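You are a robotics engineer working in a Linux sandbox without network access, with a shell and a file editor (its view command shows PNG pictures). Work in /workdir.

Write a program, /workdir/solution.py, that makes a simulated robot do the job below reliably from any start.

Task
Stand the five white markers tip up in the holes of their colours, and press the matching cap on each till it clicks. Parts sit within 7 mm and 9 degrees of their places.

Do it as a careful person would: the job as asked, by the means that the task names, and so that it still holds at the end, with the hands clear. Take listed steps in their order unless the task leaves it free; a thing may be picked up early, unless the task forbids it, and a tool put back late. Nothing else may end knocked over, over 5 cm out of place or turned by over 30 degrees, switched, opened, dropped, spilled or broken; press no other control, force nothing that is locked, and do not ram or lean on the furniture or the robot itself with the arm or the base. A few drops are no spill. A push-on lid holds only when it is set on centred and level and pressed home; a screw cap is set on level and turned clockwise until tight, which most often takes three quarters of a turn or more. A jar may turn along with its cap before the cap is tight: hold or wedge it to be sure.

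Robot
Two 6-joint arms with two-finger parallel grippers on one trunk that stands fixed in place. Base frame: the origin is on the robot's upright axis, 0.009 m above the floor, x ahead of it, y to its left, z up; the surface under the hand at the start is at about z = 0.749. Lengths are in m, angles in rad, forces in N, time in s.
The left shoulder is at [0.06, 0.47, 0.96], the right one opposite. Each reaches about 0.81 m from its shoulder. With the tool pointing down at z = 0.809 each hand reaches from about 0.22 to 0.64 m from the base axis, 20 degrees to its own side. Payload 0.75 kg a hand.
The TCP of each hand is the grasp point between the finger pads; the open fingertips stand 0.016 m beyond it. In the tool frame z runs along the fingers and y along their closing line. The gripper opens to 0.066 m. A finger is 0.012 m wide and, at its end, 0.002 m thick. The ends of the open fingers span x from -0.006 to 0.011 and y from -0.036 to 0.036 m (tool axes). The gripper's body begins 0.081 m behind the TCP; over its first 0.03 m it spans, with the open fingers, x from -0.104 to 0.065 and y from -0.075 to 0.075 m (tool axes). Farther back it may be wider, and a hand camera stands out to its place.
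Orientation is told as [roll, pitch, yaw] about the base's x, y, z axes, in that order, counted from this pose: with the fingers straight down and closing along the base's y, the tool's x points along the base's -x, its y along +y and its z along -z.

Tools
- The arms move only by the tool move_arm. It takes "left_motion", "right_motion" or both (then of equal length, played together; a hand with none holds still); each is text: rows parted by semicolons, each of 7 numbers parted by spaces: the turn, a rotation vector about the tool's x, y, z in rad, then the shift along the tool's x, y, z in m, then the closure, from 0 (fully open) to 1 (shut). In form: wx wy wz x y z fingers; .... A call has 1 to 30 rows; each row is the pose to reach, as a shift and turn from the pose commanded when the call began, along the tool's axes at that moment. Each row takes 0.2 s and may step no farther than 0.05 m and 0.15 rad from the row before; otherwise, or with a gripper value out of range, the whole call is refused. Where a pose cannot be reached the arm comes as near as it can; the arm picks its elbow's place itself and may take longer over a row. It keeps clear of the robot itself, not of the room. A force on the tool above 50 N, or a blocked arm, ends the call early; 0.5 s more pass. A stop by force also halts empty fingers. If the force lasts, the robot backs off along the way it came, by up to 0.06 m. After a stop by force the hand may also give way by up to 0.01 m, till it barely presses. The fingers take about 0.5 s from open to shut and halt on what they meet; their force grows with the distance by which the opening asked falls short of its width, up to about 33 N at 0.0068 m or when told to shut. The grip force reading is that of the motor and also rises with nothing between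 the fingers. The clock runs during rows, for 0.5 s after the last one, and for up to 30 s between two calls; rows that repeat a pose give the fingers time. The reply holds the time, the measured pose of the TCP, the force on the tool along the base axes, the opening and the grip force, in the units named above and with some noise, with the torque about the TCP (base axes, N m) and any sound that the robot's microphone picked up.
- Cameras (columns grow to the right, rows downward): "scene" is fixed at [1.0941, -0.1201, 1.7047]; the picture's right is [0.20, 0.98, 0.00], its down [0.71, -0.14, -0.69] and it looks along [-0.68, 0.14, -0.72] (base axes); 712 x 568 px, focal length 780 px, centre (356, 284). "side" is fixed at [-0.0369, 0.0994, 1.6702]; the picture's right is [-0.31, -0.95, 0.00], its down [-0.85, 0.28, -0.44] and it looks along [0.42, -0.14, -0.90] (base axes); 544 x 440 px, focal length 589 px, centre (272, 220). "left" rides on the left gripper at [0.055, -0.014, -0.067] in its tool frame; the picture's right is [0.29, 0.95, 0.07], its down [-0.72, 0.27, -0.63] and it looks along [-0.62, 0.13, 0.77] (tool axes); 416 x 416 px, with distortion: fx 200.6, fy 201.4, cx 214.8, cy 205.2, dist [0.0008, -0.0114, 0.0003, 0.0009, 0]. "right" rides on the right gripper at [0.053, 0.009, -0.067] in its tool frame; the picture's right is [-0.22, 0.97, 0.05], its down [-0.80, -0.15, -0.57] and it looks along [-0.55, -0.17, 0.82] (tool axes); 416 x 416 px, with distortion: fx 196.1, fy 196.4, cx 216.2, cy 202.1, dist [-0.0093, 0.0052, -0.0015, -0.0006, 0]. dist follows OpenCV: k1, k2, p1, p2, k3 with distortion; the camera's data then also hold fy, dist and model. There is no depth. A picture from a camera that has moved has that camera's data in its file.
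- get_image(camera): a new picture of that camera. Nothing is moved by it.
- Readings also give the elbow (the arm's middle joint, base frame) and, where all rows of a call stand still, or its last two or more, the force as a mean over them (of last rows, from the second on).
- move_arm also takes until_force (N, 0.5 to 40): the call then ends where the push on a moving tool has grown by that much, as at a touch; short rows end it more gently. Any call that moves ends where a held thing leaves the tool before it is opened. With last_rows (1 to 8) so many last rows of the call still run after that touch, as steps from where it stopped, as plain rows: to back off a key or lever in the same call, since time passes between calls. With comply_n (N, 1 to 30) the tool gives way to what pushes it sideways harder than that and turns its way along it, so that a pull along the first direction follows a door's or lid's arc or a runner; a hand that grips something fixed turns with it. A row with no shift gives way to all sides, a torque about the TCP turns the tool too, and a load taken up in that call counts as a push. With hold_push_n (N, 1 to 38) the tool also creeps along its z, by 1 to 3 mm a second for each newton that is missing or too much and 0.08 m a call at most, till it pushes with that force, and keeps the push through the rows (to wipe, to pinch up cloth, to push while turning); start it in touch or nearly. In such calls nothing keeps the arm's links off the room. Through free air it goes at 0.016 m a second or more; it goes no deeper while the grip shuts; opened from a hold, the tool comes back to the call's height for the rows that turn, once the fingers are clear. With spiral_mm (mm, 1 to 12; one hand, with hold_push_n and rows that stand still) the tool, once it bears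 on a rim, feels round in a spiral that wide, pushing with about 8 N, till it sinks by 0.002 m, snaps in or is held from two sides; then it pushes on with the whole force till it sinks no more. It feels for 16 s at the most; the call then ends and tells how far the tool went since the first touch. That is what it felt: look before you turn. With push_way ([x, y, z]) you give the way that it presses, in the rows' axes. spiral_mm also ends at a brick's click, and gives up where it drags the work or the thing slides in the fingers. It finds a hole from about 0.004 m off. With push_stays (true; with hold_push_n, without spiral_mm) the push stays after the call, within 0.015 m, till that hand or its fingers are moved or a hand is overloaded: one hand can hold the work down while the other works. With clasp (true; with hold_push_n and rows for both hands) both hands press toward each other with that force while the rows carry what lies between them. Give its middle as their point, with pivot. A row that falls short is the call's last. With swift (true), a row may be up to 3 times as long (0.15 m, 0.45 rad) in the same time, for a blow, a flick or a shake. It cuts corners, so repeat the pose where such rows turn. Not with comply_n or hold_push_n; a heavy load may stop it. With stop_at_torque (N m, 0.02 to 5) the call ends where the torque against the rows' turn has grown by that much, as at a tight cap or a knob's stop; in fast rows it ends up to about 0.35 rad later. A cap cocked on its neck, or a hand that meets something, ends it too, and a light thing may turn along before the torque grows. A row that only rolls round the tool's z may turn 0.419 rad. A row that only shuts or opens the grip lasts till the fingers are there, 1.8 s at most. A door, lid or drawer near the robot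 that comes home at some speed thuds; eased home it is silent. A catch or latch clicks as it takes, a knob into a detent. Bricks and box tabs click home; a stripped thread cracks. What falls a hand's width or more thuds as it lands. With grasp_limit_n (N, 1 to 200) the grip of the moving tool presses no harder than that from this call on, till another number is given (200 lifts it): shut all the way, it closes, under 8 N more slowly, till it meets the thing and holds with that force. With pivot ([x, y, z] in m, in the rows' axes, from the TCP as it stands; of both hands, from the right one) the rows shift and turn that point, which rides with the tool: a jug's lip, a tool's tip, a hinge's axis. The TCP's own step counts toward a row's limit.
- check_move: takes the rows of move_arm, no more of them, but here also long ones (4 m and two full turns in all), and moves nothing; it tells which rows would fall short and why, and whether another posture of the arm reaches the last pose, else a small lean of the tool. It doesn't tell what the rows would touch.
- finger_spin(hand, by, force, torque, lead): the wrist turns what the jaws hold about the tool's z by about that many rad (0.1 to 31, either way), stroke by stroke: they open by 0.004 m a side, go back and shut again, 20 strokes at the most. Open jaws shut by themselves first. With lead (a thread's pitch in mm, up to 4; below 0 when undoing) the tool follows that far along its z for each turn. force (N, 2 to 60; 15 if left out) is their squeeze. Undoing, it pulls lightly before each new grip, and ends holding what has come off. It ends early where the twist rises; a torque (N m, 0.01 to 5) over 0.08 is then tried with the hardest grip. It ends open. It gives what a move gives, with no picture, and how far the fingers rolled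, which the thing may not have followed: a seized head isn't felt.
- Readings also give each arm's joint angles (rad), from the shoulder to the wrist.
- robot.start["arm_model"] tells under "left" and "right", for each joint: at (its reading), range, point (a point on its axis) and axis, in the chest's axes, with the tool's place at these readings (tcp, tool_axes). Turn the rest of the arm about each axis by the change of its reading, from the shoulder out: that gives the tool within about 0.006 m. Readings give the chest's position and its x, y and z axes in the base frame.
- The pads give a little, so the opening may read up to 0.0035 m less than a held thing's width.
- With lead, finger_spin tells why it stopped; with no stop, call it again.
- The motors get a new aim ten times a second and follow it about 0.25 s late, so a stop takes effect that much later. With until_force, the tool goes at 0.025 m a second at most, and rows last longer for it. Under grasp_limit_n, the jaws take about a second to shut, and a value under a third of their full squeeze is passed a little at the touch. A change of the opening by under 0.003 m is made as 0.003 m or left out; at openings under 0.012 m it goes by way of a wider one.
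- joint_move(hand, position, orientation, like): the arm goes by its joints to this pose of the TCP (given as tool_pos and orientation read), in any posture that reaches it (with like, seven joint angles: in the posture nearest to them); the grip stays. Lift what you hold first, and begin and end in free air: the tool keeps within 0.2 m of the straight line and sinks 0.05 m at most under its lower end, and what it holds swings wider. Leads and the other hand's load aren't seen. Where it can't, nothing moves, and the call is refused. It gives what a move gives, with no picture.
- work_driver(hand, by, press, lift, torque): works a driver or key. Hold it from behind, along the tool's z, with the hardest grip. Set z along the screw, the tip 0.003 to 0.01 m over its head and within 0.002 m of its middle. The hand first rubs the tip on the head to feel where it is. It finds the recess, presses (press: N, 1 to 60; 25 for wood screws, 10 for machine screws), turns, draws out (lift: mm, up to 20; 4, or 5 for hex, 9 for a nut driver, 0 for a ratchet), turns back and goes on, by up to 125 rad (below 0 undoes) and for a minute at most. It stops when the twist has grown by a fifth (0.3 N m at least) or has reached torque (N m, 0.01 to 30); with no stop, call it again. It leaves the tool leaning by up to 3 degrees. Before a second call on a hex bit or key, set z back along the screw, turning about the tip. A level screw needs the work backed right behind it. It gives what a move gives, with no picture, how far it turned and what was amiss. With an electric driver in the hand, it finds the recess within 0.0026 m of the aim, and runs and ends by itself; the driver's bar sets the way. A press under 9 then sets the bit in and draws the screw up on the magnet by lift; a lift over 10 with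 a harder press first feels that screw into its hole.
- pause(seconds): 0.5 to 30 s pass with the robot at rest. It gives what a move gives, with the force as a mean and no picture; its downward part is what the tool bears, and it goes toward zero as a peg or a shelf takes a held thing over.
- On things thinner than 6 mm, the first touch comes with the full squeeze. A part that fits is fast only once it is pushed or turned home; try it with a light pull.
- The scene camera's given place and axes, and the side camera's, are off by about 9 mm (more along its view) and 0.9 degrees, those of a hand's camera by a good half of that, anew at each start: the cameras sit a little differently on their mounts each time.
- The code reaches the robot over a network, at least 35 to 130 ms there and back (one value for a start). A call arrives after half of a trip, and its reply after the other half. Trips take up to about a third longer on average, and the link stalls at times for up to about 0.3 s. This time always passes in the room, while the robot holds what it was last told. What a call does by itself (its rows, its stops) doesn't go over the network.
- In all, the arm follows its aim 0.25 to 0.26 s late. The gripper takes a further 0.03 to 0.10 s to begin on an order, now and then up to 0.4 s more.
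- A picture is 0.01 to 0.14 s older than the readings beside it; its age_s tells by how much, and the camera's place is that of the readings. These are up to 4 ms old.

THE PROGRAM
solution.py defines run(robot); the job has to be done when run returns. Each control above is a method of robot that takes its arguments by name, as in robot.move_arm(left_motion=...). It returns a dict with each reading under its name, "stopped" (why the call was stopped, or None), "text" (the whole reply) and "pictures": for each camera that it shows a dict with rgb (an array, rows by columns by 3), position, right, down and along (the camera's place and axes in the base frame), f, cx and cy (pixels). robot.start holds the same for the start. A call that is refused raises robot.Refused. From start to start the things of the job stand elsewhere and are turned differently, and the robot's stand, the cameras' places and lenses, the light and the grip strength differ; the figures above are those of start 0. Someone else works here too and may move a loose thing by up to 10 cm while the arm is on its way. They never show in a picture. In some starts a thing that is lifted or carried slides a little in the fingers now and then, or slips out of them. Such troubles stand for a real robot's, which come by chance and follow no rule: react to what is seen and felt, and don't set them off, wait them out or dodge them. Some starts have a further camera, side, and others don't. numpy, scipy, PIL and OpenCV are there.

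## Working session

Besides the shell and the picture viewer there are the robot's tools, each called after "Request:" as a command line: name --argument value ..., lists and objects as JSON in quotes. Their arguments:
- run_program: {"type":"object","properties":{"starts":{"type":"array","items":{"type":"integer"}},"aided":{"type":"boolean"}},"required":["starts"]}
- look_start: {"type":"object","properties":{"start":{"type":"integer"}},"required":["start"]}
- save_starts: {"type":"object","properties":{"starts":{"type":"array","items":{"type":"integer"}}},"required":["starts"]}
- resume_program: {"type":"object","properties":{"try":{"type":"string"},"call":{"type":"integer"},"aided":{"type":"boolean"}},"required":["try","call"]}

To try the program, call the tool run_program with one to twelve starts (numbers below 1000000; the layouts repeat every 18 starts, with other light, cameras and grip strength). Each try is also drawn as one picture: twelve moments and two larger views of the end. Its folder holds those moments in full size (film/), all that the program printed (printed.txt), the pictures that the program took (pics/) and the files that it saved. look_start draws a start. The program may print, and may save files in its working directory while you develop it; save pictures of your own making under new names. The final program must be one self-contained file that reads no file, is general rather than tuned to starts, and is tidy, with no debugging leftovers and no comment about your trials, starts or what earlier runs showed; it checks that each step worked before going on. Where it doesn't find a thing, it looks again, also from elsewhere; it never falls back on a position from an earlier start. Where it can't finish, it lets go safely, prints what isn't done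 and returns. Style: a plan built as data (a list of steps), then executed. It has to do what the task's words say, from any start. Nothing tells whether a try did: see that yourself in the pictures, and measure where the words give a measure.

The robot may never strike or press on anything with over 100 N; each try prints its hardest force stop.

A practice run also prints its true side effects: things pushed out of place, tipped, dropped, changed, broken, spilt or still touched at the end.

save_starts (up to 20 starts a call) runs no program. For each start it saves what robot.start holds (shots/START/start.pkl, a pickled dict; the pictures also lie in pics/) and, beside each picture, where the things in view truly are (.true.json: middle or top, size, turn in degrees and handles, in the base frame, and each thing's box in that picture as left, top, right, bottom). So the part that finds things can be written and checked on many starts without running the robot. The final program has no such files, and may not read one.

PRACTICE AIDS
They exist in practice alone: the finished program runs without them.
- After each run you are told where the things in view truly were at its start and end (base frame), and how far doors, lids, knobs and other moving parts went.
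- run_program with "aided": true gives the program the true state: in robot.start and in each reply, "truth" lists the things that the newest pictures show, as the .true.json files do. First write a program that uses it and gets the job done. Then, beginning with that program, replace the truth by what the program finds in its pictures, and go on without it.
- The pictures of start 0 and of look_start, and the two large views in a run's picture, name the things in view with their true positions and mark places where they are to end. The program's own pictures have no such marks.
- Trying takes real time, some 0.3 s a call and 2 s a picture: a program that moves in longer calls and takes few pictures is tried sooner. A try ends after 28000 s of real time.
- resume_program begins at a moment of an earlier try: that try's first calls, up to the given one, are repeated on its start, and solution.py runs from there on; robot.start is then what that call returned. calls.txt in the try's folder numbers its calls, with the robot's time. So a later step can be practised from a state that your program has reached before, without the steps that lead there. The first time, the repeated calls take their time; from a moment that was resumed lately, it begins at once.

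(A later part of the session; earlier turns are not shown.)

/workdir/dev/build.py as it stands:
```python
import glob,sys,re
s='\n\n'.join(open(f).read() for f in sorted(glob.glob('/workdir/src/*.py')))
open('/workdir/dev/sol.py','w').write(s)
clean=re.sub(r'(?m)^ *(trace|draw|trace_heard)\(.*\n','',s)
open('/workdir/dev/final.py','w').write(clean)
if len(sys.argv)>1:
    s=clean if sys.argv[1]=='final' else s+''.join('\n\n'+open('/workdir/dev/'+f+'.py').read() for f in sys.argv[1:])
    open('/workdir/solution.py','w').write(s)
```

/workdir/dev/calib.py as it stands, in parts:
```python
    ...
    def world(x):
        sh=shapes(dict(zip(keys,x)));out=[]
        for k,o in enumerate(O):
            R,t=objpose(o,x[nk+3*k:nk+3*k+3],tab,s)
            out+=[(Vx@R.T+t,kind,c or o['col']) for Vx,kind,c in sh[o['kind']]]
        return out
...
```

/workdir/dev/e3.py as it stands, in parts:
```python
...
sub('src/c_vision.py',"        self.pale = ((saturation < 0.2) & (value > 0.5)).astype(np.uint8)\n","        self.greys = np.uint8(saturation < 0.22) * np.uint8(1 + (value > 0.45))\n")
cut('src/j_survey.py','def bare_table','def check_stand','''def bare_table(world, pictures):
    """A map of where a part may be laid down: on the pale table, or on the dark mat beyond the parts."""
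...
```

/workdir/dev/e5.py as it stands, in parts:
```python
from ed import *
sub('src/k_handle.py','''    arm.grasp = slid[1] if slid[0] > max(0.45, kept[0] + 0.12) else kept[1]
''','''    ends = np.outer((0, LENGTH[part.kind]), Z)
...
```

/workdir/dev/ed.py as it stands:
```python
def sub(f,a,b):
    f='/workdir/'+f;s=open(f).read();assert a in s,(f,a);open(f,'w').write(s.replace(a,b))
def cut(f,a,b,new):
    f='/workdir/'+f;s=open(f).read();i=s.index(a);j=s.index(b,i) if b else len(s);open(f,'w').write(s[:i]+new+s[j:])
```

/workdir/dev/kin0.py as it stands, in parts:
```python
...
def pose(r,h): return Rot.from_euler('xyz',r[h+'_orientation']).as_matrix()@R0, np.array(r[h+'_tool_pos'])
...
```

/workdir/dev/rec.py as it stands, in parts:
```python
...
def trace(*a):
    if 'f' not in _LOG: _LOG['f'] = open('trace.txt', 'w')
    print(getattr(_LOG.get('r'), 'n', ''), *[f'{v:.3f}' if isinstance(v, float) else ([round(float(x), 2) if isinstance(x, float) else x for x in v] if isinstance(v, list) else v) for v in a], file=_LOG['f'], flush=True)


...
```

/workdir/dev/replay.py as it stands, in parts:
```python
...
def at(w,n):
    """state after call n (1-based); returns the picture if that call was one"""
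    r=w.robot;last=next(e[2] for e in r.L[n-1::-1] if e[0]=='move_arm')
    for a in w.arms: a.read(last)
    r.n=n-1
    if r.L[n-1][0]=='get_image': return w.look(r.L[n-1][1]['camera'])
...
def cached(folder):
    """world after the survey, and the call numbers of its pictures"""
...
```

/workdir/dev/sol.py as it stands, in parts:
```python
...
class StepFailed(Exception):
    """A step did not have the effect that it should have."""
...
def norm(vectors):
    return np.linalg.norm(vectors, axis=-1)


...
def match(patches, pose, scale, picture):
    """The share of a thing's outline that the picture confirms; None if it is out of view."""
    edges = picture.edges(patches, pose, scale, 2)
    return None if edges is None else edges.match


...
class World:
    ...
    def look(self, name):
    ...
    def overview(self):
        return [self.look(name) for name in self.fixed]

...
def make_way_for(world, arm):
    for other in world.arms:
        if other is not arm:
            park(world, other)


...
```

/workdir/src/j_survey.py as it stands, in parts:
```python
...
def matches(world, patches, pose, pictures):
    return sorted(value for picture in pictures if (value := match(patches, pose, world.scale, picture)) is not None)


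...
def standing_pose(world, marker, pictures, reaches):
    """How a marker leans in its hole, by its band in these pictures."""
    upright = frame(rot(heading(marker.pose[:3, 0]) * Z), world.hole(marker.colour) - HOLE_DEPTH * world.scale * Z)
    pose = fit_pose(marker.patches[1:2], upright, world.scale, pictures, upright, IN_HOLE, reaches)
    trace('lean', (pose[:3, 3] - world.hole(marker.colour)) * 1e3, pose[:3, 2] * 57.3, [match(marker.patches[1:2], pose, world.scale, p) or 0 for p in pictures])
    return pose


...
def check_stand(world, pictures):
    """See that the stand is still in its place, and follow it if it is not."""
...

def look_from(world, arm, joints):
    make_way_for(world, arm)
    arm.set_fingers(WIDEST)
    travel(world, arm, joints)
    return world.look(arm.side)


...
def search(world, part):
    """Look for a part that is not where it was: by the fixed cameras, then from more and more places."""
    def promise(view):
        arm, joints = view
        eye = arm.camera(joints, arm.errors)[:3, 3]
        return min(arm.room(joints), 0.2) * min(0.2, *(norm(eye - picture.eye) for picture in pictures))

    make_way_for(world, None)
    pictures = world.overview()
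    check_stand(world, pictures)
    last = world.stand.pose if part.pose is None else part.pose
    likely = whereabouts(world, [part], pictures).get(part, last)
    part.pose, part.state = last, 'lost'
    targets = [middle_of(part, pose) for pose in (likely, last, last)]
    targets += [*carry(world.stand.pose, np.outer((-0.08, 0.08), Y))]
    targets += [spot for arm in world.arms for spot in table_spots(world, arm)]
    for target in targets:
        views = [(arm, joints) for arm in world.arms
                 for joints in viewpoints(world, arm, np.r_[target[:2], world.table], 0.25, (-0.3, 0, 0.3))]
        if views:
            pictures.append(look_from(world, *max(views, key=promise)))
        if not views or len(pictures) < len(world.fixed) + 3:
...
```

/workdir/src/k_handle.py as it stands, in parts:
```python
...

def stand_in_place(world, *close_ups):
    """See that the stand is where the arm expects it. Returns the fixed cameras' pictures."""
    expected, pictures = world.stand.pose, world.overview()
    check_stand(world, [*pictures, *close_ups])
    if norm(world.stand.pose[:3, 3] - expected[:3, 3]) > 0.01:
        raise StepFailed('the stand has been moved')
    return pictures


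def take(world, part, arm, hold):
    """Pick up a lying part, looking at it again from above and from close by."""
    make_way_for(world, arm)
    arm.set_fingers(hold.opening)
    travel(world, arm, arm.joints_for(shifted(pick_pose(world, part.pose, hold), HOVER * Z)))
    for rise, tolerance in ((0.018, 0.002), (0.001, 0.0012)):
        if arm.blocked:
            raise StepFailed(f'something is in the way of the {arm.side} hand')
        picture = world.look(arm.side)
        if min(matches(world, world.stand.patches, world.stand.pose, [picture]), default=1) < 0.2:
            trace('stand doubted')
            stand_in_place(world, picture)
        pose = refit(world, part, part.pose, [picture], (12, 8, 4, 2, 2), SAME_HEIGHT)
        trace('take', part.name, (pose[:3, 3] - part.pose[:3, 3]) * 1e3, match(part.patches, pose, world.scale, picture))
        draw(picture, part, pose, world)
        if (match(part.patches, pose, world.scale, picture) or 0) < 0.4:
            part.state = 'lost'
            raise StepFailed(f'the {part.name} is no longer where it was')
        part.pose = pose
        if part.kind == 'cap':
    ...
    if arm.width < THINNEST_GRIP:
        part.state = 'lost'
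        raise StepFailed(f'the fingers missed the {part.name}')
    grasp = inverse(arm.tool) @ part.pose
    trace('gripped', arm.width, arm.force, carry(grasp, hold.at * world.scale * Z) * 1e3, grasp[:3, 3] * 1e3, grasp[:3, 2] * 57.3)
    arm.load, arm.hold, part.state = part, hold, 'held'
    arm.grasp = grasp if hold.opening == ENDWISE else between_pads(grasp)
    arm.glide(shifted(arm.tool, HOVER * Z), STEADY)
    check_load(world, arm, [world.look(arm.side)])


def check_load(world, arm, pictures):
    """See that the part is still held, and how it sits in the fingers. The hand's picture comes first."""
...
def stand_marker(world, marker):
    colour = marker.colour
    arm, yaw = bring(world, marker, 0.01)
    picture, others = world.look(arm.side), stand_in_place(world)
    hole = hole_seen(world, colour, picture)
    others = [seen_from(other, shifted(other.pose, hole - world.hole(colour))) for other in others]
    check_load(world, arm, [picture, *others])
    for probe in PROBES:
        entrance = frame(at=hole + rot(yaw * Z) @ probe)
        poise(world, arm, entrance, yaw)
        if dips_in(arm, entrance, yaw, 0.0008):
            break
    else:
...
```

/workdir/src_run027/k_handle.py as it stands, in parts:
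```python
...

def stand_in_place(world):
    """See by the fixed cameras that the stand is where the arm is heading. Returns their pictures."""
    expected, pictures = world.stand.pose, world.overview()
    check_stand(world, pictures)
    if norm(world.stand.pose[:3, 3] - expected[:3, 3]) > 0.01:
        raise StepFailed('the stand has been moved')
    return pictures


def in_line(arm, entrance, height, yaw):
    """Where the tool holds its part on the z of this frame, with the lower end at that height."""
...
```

```bash
cd /workdir && python - <<'E'
import sys; sys.path.insert(0,'dev')
from ed import *
cut('src/k_handle.py','def stand_in_place(','def take(','''def stand_in_place(world, close_up):
    """See that the stand is where the hand that took the close-up expects it. Returns the fixed cameras' pictures."""
    expected, pictures = world.stand.pose, world.overview()
    check_stand(world, pictures)
    if norm(world.stand.pose[:3, 3] - expected[:3, 3]) > 0.01 or stand_is_missing(world, [close_up, *pictures]):
        raise StepFailed('the stand has been moved')
    return pictures


''')
sub('src/k_handle.py',"if min(matches(world, world.stand.patches, world.stand.pose, [picture]), default=1) < 0.2:","if stand_is_missing(world, [picture]):")
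sub('src/k_handle.py','''    picture, others = world.look(arm.side), stand_in_place(world)
''','''    picture = world.look(arm.side)
    others = stand_in_place(world, picture)
''')
sub('src/k_handle.py','''        check_load(world, arm, [world.look(arm.side)])
        marker.pose = standing_pose(world, marker, stand_in_place(world), (8, 6, 4, 2, 2))
''','''        picture = world.look(arm.side)
        check_load(world, arm, [picture])
        marker.pose = standing_pose(world, marker, stand_in_place(world, picture), (8, 6, 4, 2, 2))
''')
sub('src/j_survey.py','''def look_from(''','''def stand_is_missing(world, pictures):
    """Whether the pictures that have the stand's place in view all fail to show it there."""
    return max(matches(world, world.stand.patches, world.stand.pose, pictures), default=1) < 0.15


def look_from(''')
sub('src/j_survey.py','''    pictures = world.overview()
    check_stand(world, pictures)
    unseen =''','''    pictures = world.overview()
    if stand_is_missing(world, pictures):
        make_way_for(world, None)
        pictures = world.overview()
    check_stand(world, pictures)
    unseen =''')
E
python dev/build.py && cd dev && cat > t_st2.py <<'E'
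from replay import *
import glob
F=sorted(f for k in ('018','019','026','027') for f in glob.glob(f'../runs/{k}_start*'))
for f in F[int(sys.argv[1])::2]:
    try: w,_=cached(f)
    except Exception as e: print(f,e);continue
    out=[]
    for l in open(f+'/trace.txt'):
        t=l.split()
        if t[1]=='take':
            p=at(w,int(t[0]));m=match(w.stand.patches,w.stand.pose,w.scale,p)
            if m is not None: out.append((round(m,2),int(t[0])))
    print(f[-3:],len(out),sorted(out)[:3],flush=True)
E
(python t_st2.py 0 > a.txt 2>&1 & python t_st2.py 1 > b.txt 2>&1; wait); cat a.txt b.txt
```

```text
108 8 [(0.41, 289), (0.57, 262), (0.61, 292)]
200 8 [(0.04, 322), (0.25, 373), (0.32, 221)]
202 15 [(0.28, 314), (0.39, 422), (0.43, 557)]
204 5 [(0.89, 326), (0.97, 67), (0.99, 65)]
206 16 [(0.03, 377), (0.1, 428), (0.59, 374)]
208 11 [(0.0, 214), (0.0, 464), (0.3, 461)]
210 11 [(0.0, 222), (0.0, 282), (0.15, 335)]
212 13 [(0.28, 283), (0.4, 133), (0.4, 354)]
214 8 [(0.0, 455), (0.54, 68), (0.66, 260)]
216 14 [(0.17, 307), (0.3, 357), (0.41, 227)]
229 4 [(0.76, 272), (0.87, 269), (0.99, 69)]
231 6 [(0.44, 346), (0.74, 464), (0.95, 154)]
233 2 [(0.68, 191), (0.69, 441)]
235 4 [(0.38, 371), (0.46, 369), (0.91, 199)]
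237 4 [(0.79, 67), (0.94, 244), (1.0, 165)]
239 8 [(0.47, 260), (0.57, 287), (0.61, 72)]
241 3 [(0.87, 67), (0.99, 69), (1.0, 449)]
243 9 [(0.05, 391), (0.19, 265), (0.22, 449)]
122 12 [(0.31, 274), (0.31, 447), (0.47, 340)]
201 3 [(0.15, 70), (0.23, 231), (0.81, 143)]
203 6 [(0.2, 297), (0.23, 316), (0.35, 263)]
205 4 [(0.2, 436), (0.37, 431), (0.99, 449)]
207 11 [(0.45, 257), (0.48, 210), (0.51, 255)]
209 12 [(0.13, 313), (0.46, 309), (0.62, 325)]
211 3 [(0.81, 253), (0.96, 68), (1.0, 63)]
213 9 [(0.07, 333), (0.22, 377), (0.23, 372)]
215 3 [(0.67, 433), (0.76, 435), (0.97, 196)]
217 6 [(0.23, 325), (0.25, 327), (0.31, 182)]
230 12 [(0.28, 356), (0.49, 222), (0.5, 117)]
232 8 [(0.41, 398), (0.62, 335), (0.72, 211)]
234 10 [(0.67, 222), (0.78, 435), (0.86, 437)]
236 12 [(0.61, 84), (0.76, 280), (0.77, 411)]
238 15 [(0.72, 145), (0.73, 293), (0.75, 527)]
240 4 [(0.74, 328), (0.91, 161), (0.99, 67)]
242 15 [(0.51, 356), (0.59, 409), (0.61, 395)]
244 10 [(0.42, 361), (0.84, 363), (0.85, 193)]
```

```bash
cd /workdir && python - <<'E'
import sys; sys.path.insert(0,'dev')
from ed import *
cut('src/k_handle.py','def stand_in_place(','def take(','''def stand_in_place(world):
    """See by the fixed cameras that the stand is where the arm expects it. Returns their pictures."""
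    expected, pictures = world.stand.pose, world.overview()
    check_stand(world, pictures)
    if norm(world.stand.pose[:3, 3] - expected[:3, 3]) > 0.01:
        raise StepFailed('the stand has been moved')
    return pictures


''')
sub('src/k_handle.py',"            stand_in_place(world, picture)\n","            stand_in_place(world)\n")
sub('src/k_handle.py','''    picture = world.look(arm.side)
    others = stand_in_place(world, picture)
''','''    picture, others = world.look(arm.side), stand_in_place(world)
    if stand_is_missing(world, [picture, *others]):
        raise StepFailed('the stand is no longer where it was')
''')
sub('src/k_handle.py','''        picture = world.look(arm.side)
        check_load(world, arm, [picture])
        marker.pose = standing_pose(world, marker, stand_in_place(world, picture), (8, 6, 4, 2, 2))
''','''        check_load(world, arm, [world.look(arm.side)])
        marker.pose = standing_pose(world, marker, stand_in_place(world), (8, 6, 4, 2, 2))
''')
E
python dev/build.py && python dev/lint.py | grep -v shadows; awk 'length>120' dev/final.py; cat dev/build.py; cat src/a_geometry.py src/e_arm.py; sed -n 40,70p src/f_hand.py
```

```text
unused globals set()
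unused attrs {'__init__'}
import glob,sys,re
s='\n\n'.join(open(f).read() for f in sorted(glob.glob('/workdir/src/*.py')))
open('/workdir/dev/sol.py','w').write(s)
clean=re.sub(r'(?m)^ *(trace|draw|trace_heard)\(.*\n','',s)
open('/workdir/dev/final.py','w').write(clean)
if len(sys.argv)>1:
    s=clean if sys.argv[1]=='final' else s+''.join('\n\n'+open('/workdir/dev/'+f+'.py').read() for f in sys.argv[1:])
    open('/workdir/solution.py','w').write(s)
"""Stand five markers tip up in the holes of their colours and press their caps on.

The arms first look over the table, which locates the parts and calibrates joints, cameras and
fingertips. Each part is then taken with a tilted hand, its lower end toward the hand camera, so
that the camera sees both the part and its goal while the part is brought in.

Poses are 4 x 4 matrices in the base frame. A part's origin is at the end that is to point down
(a marker's butt, a cap's mouth) and its z runs along it. A twist is (turn, shift).
"""
import copy
import itertools
import re
from collections import Counter, namedtuple

import cv2
import numpy as np
from scipy import ndimage
from scipy.spatial import ConvexHull
from scipy.spatial.transform import Rotation

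X, Y, Z = np.eye(3)


class StepFailed(Exception):
    """A step did not have the effect that it should have."""


# ---------------------------------------------------------------- geometry

def rot(turn):
    return cv2.Rodrigues(np.asarray(turn, float))[0]


def frame(axes=np.eye(3), at=(0, 0, 0)):
    pose = np.eye(4)
    pose[:3, :3], pose[:3, 3] = axes, at
    return pose


def inverse(pose):
    return frame(pose[:3, :3].T, -pose[:3, 3] @ pose[:3, :3])


def carry(pose, points):
    return np.asarray(points) @ pose[:3, :3].T + pose[:3, 3]


def shifted(pose, shift):
    return frame(pose[:3, :3], pose[:3, 3] + shift)


def from_twist(twist):
    return frame(rot(twist[:3]), twist[3:])


def to_twist(pose):
    return np.r_[Rotation.from_matrix(pose[:3, :3]).as_rotvec(), pose[:3, 3]]


def norm(vectors):
    return np.linalg.norm(vectors, axis=-1)


def unit(vectors):
    return vectors / np.maximum(norm(vectors), 1e-12)[..., None]


def heading(vector):
    return np.arctan2(vector[1], vector[0])


def angle_between(a, b):
    return np.arccos(np.clip(unit(a) @ unit(b), -1, 1))


def distance_to_segment(points, a, b):
    along = np.clip((points - a) @ (b - a) / ((b - a) @ (b - a)), 0, 1)
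    return norm(points - a - along[..., None] * (b - a))


def distance_to_box(points, low, high):
    outside = np.maximum(low - points, points - high)
    return norm(np.maximum(outside, 0)) + np.minimum(outside.max(-1), 0)
# ---------------------------------------------------------------- the arms

TOOL_DOWN = np.diag([-1.0, 1.0, -1.0])
UPPER_ARM, FOREARM, HAND = np.array([0.06, 0, 0.3]), 0.3, 0.1995
LOWEST = np.array([-2.5, -1.5, 0.66, -2.9, 0.33, -2.93])
HIGHEST = np.array([2.5, 1.15, 2.9, 2.9, 2.08, 2.93])
FRICTION = np.array([0.0016, 0.0125, 0.0055, 0.002, 0.003, 0.002])
SAG = np.array([0, 0.031, 0.024, 0.13, 0.06, 0])
COMPLIANCE = np.array([0.004, 0.004, 0.0035, 0.010, 0.0045, 0.03])
LINK_WEIGHTS = np.array([0.7, 0.8, 0.3])
WIDEST = 0.066
BRISK, STEADY, GENTLE, CREEPING = 0.03, 0.012, 0.006, 0.003


class Arm:
    """One arm. `joints` are as read, `aim` as commanded; `errors` lead from read to true poses.

    The errors are a twist of the arm's foot, an offset for each joint and a twist of the hand.
    The wrist always bends the same way, so no path between two postures meets its singularity.
    """

    spread = np.array([0.02] * 3 + [0.012] * 3 + [0.02, 0.02, 0.02, 0.06, 0.05, 0.05] + [0.006] * 3 + [0.0015] * 3)

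    def __init__(self, robot, side):
        mirror = 1 if side == 'right' else -1
        self.robot, self.side = robot, side
        self.shoulder = np.array([0.06, -0.47 * mirror, 0.96])
        self.rest = self.nominal_joints(frame(TOOL_DOWN, self.shoulder + (0.27, 0, 0.06)))
        self.errors = np.zeros(18)
        self.read(robot.start)
        self.opening = self.width
        self.way = np.zeros(6, int)
        self.leads = np.outer([0, 1, -1], FRICTION)
        self.aim = self.joints - self.sag(self.joints)
        self.mount = inverse(self.chain(self.joints)[0]) @ given_pose(robot.start['pictures'][side])
        self.camera_in_tool = self.mount
        self.load = self.hold = self.grasp = None
        self.clicked, self.refused = False, []

    def read(self, reply):
        axes = Rotation.from_euler('xyz', reply[f'{self.side}_orientation']).as_matrix() @ TOOL_DOWN
        self.joints = self.nominal_joints(frame(axes, reply[f'{self.side}_tool_pos']))
        self.width = reply[f'{self.side}_gripper_width']
        self.force = np.array(reply[f'{self.side}_contact_force'])

    def chain(self, joints):
        """The tool's nominal pose, with a point on each joint's axis and the axes."""
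        turned = [np.eye(3)]
        for angle, axis in zip(joints - (0, 0, np.pi / 2, 0, 0, 0), (Z, Y, Y, X, Y, X)):
            turned.append(turned[-1] @ rot(angle * axis))
        elbow = self.shoulder + turned[2] @ UPPER_ARM
        wrist = elbow + turned[3][:, 0] * FOREARM
        tool = frame(turned[6][:, ::-1] * (-1, 1, 1), wrist + turned[6][:, 0] * HAND)
        axes = [link[:, column] for link, column in zip(turned[1:], (2, 1, 1, 0, 1, 0))]
        return tool, np.array([self.shoulder, self.shoulder, elbow, wrist, wrist, wrist]), np.array(axes)

    def nominal_joints(self, tool):
        wrist = tool[:3, 3] - tool[:3, 2] * HAND - self.shoulder
        out, span, upper = norm(wrist[:2]), norm(wrist), norm(UPPER_ARM)
        rise = np.arctan2(wrist[2], out) + np.arccos(min((upper**2 + span**2 - FOREARM**2) / (2 * upper * span), 1))
        lean = np.arctan2(UPPER_ARM[2], UPPER_ARM[0]) - rise
        pitch = np.arctan2(upper * np.sin(rise) - wrist[2], out - upper * np.cos(rise))
        m = (rot(heading(wrist) * Z) @ rot(pitch * Y)).T @ (tool[:3, 2::-1] * (1, 1, -1))
        return np.array([heading(wrist), lean, pitch - lean + np.pi / 2, np.arctan2(m[1, 0], -m[2, 0]),
                         np.arccos(np.clip(m[0, 0], -1, 1)), np.arctan2(m[0, 1], m[0, 2])])

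    def foot(self, errors):
        return frame(at=self.shoulder) @ from_twist(errors[:6]) @ frame(at=-self.shoulder)

    def tool_at(self, joints, errors=None):
        errors = self.errors if errors is None else errors
        return self.foot(errors) @ self.chain(joints + errors[6:12])[0] @ from_twist(errors[12:])

    def camera(self, joints, errors):
        return self.tool_at(joints, errors) @ self.camera_in_tool

    @property
    def tool(self):
        return self.tool_at(self.joints)

    @property
    def blocked(self):
        """Whether the force on the tool is more than the joints' friction makes it seem."""
        return norm(self.force) > 21

    def joints_for(self, tool):
        """The readings at which the fingers truly have this pose."""
        nominal = inverse(self.foot(self.errors)) @ tool @ inverse(from_twist(self.errors[12:]))
        return self.nominal_joints(nominal) - self.errors[6:12]

    def room(self, joints):
        """How far the joints are from the ends of their useful ranges, and from postures that were refused."""
        return min([np.min([joints - LOWEST, HIGHEST - joints]),
                    *(abs(joints - posture).max() - 0.06 for posture in self.refused)])

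    def sag(self, joints):
        tool, points, axes = self.chain(joints)
        masses = np.array([points[2], points[3], tool[:3, 3]])
        levers = (np.cross(masses - points[:, None], -Z) * axes[:, None]).sum(-1)
        levers[3:, 0] = 0
        return SAG * (levers @ LINK_WEIGHTS)

    def give(self, joints, force):
        """How far beyond these joints to aim for the tool to push with this force."""
        tool, points, axes = self.chain(joints)
        return COMPLIANCE * (np.cross(axes, tool[:3, 3] - points) @ force)

    def play(self, aims, **options):
        """Send joint aims as rows, which count from the pose that was last commanded."""
        origin = inverse(self.chain(self.aim)[0])
        rows = [(*to_twist(origin @ self.chain(aim)[0]), np.clip(1 - self.opening / WIDEST, 0, 1)) for aim in aims]
        options[f'{self.side}_motion'] = '; '.join(' '.join(f'{value:.5f}' for value in row) for row in rows)
        reply = self.robot.move_arm(**options)
        self.read(reply)
        self.clicked |= bool(re.search(r'heard.*(click|snap)', reply['text']))
        trace_heard(reply)
        if self.load and 'left the tool' in (reply['stopped'] or ''):
            self.load.state = 'lost'
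        out_of_reach = 'out of reach' in reply['text']
        if out_of_reach:
            self.refused.append(aims[-1])
        if out_of_reach or reply['stopped']:
            self.aim = self.joints - self.sag(self.joints)
            raise StepFailed(f'the {self.side} arm fell short ({reply["stopped"] or "out of reach"})')
        self.aim = aims[-1]

    def move(self, postures, pace):
        """Go through the postures, aiming beyond each by what weight and friction will take back."""
        aims = [self.aim]
        for last, posture in zip([self.joints, *postures], postures):
            moving = abs(posture - last) > 0.001 / len(postures)
            self.way[moving] = np.sign(posture - last)[moving]
            aims.append(posture - self.sag(posture) + self.leads[self.way, range(6)])
        aims = self.paced(aims, pace)
        for first in range(0, len(aims), 20):
            self.play(aims[first:first + 20])

    def learn(self):
        """After a move in free air, note by how much each joint's aim had to lead it."""
        usual = self.way * FRICTION
        lead = usual + np.clip(self.aim - self.joints + self.sag(self.joints) - usual, -0.014, 0.014)
        self.leads[self.way, range(6)] += 0.6 * (lead - self.leads[self.way, range(6)])
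        return lead

    def swing(self, postures):
        self.move(postures, BRISK)
        self.aim = self.joints - self.sag(self.joints) + self.learn()

    def paced(self, aims, pace):
        """Aims along the same path, the tool going no more than `pace` metres from one to the next."""
        fine = np.vstack([np.linspace(a, b, int(abs(b - a).max() / 0.1) + 2) for a, b in zip(aims, aims[1:])])
        tools = [self.chain(aim)[0] for aim in fine]
        twists = np.array([to_twist(inverse(a) @ b) for a, b in zip(tools, tools[1:])])
        gone = np.r_[0, np.cumsum(np.maximum(norm(twists[:, :3]) / 4.5, norm(twists[:, 3:])) + 1e-9)]
        stations = np.linspace(0, gone[-1], int(gone[-1] / pace) + 2)[1:]
        return np.array([np.interp(stations, gone, column) for column in fine.T]).T

    def glide(self, tool, pace=GENTLE):
        """Go toward a pose in a straight line. The arm is soft, so it stops short at what it meets."""
        start = self.tool
        twist = to_twist(inverse(start) @ tool)
        shares = np.linspace(0, 1, int(norm(twist[3:]) / 0.02) + 2)[1:]
        postures = [self.joints_for(start @ from_twist(twist * share)) for share in shares]
        if self.room(postures[-1]) < -0.07 or abs(np.diff([self.joints, *postures], axis=0)).max() > 1:
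            raise StepFailed(f"a pose is out of the {self.side} arm's reach")
        self.move(postures, pace)

    def settle(self, tool, tolerance):
        """Glide to a pose in free air, and correct until the readings agree with it."""
        for _ in range(7):
            self.glide(tool)
            miss = norm(self.tool[:3, 3] - tool[:3, 3])
            if miss > 0.006 and self.blocked:
                raise StepFailed(f'something is in the way of the {self.side} hand')
            self.learn()
            if miss < tolerance or self.blocked:
                break

    def set_fingers(self, opening):
        if abs(opening - self.opening) > 0.001:
            self.opening = opening
            self.play([self.aim] * 2)
        pixels = view.project(on_finger(np.vstack([FINGER_OUTLINE, FINGER_ROOT]), side, picture.opening))
        cv2.fillConvexPoly(mask, cv2.convexHull(pixels.round().astype(np.int32)), 1)
    picture.hidden = cv2.dilate(mask, np.ones((5, 5), np.uint8))


def locate_fingers(arm, pictures):
    """The camera's pose between the fingertips, which are all that stays dark in every picture."""
    brightness = np.percentile([picture.rgb.mean(2) for picture in pictures], 85, axis=0).astype(np.float32)
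    twist, prior = np.zeros(6), 1 / np.array([0.005] * 3 + [0.005] * 3) ** 2
    for reach in (30, 24, 16, 12, 8, 5, 3, 2, 2):
        view, rows = seen_from(pictures[0], arm.mount @ from_twist(twist)), []
        for side, (first, second, count) in itertools.product((-1, 1), FINGER_EDGES):
            corners = on_finger(FINGER_OUTLINE, side, view.opening)
            points = np.linspace(corners[first], corners[second], count + 2)[1:-1]
            pixels = view.project(points)
            normal = unit((pixels[-1] - pixels[0])[::-1] * (1, -1))
            normals = np.outer(np.sign((pixels - view.project(corners).mean(0)) @ normal), normal)
            values = sample(brightness, tracks(pixels, normals, reach))
            offsets, found = steepest_fall(-values, values < 0.35, values > 0.5)
            slopes = twist_slopes(carry(inverse(view.pose), points), view.slopes(points, normals) @ view.pose[:3, :3])
            rows.append(np.c_[slopes, offsets][found])
        rows = np.vstack(rows)
        weighted = rows * 2 * robust_weights(rows[:, 6:], reach)
        normal = weighted[:, :6].T @ weighted
        twist -= np.linalg.solve(normal[:, :6] + np.diag(prior), normal[:, 6] + twist * prior)
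    if (abs(rows[:, 6]) < 1).sum() < 30:
        raise StepFailed(f'the {arm.side} fingertips were not found')
    return arm.mount @ from_twist(twist)
```

```bash
cd /workdir && python dev/build.py final && grep -n -E "trace|draw\(|open\(|pickle|imwrite" solution.py; wc -l solution.py; python -c "import solution" && cp -r src src_final1 && cp solution.py dev/final1.py
```

```text
1811:def withdraw(world, arm):
1833:        withdraw(world, arm)
1900:    withdraw(world, arm)
1912 solution.py
```

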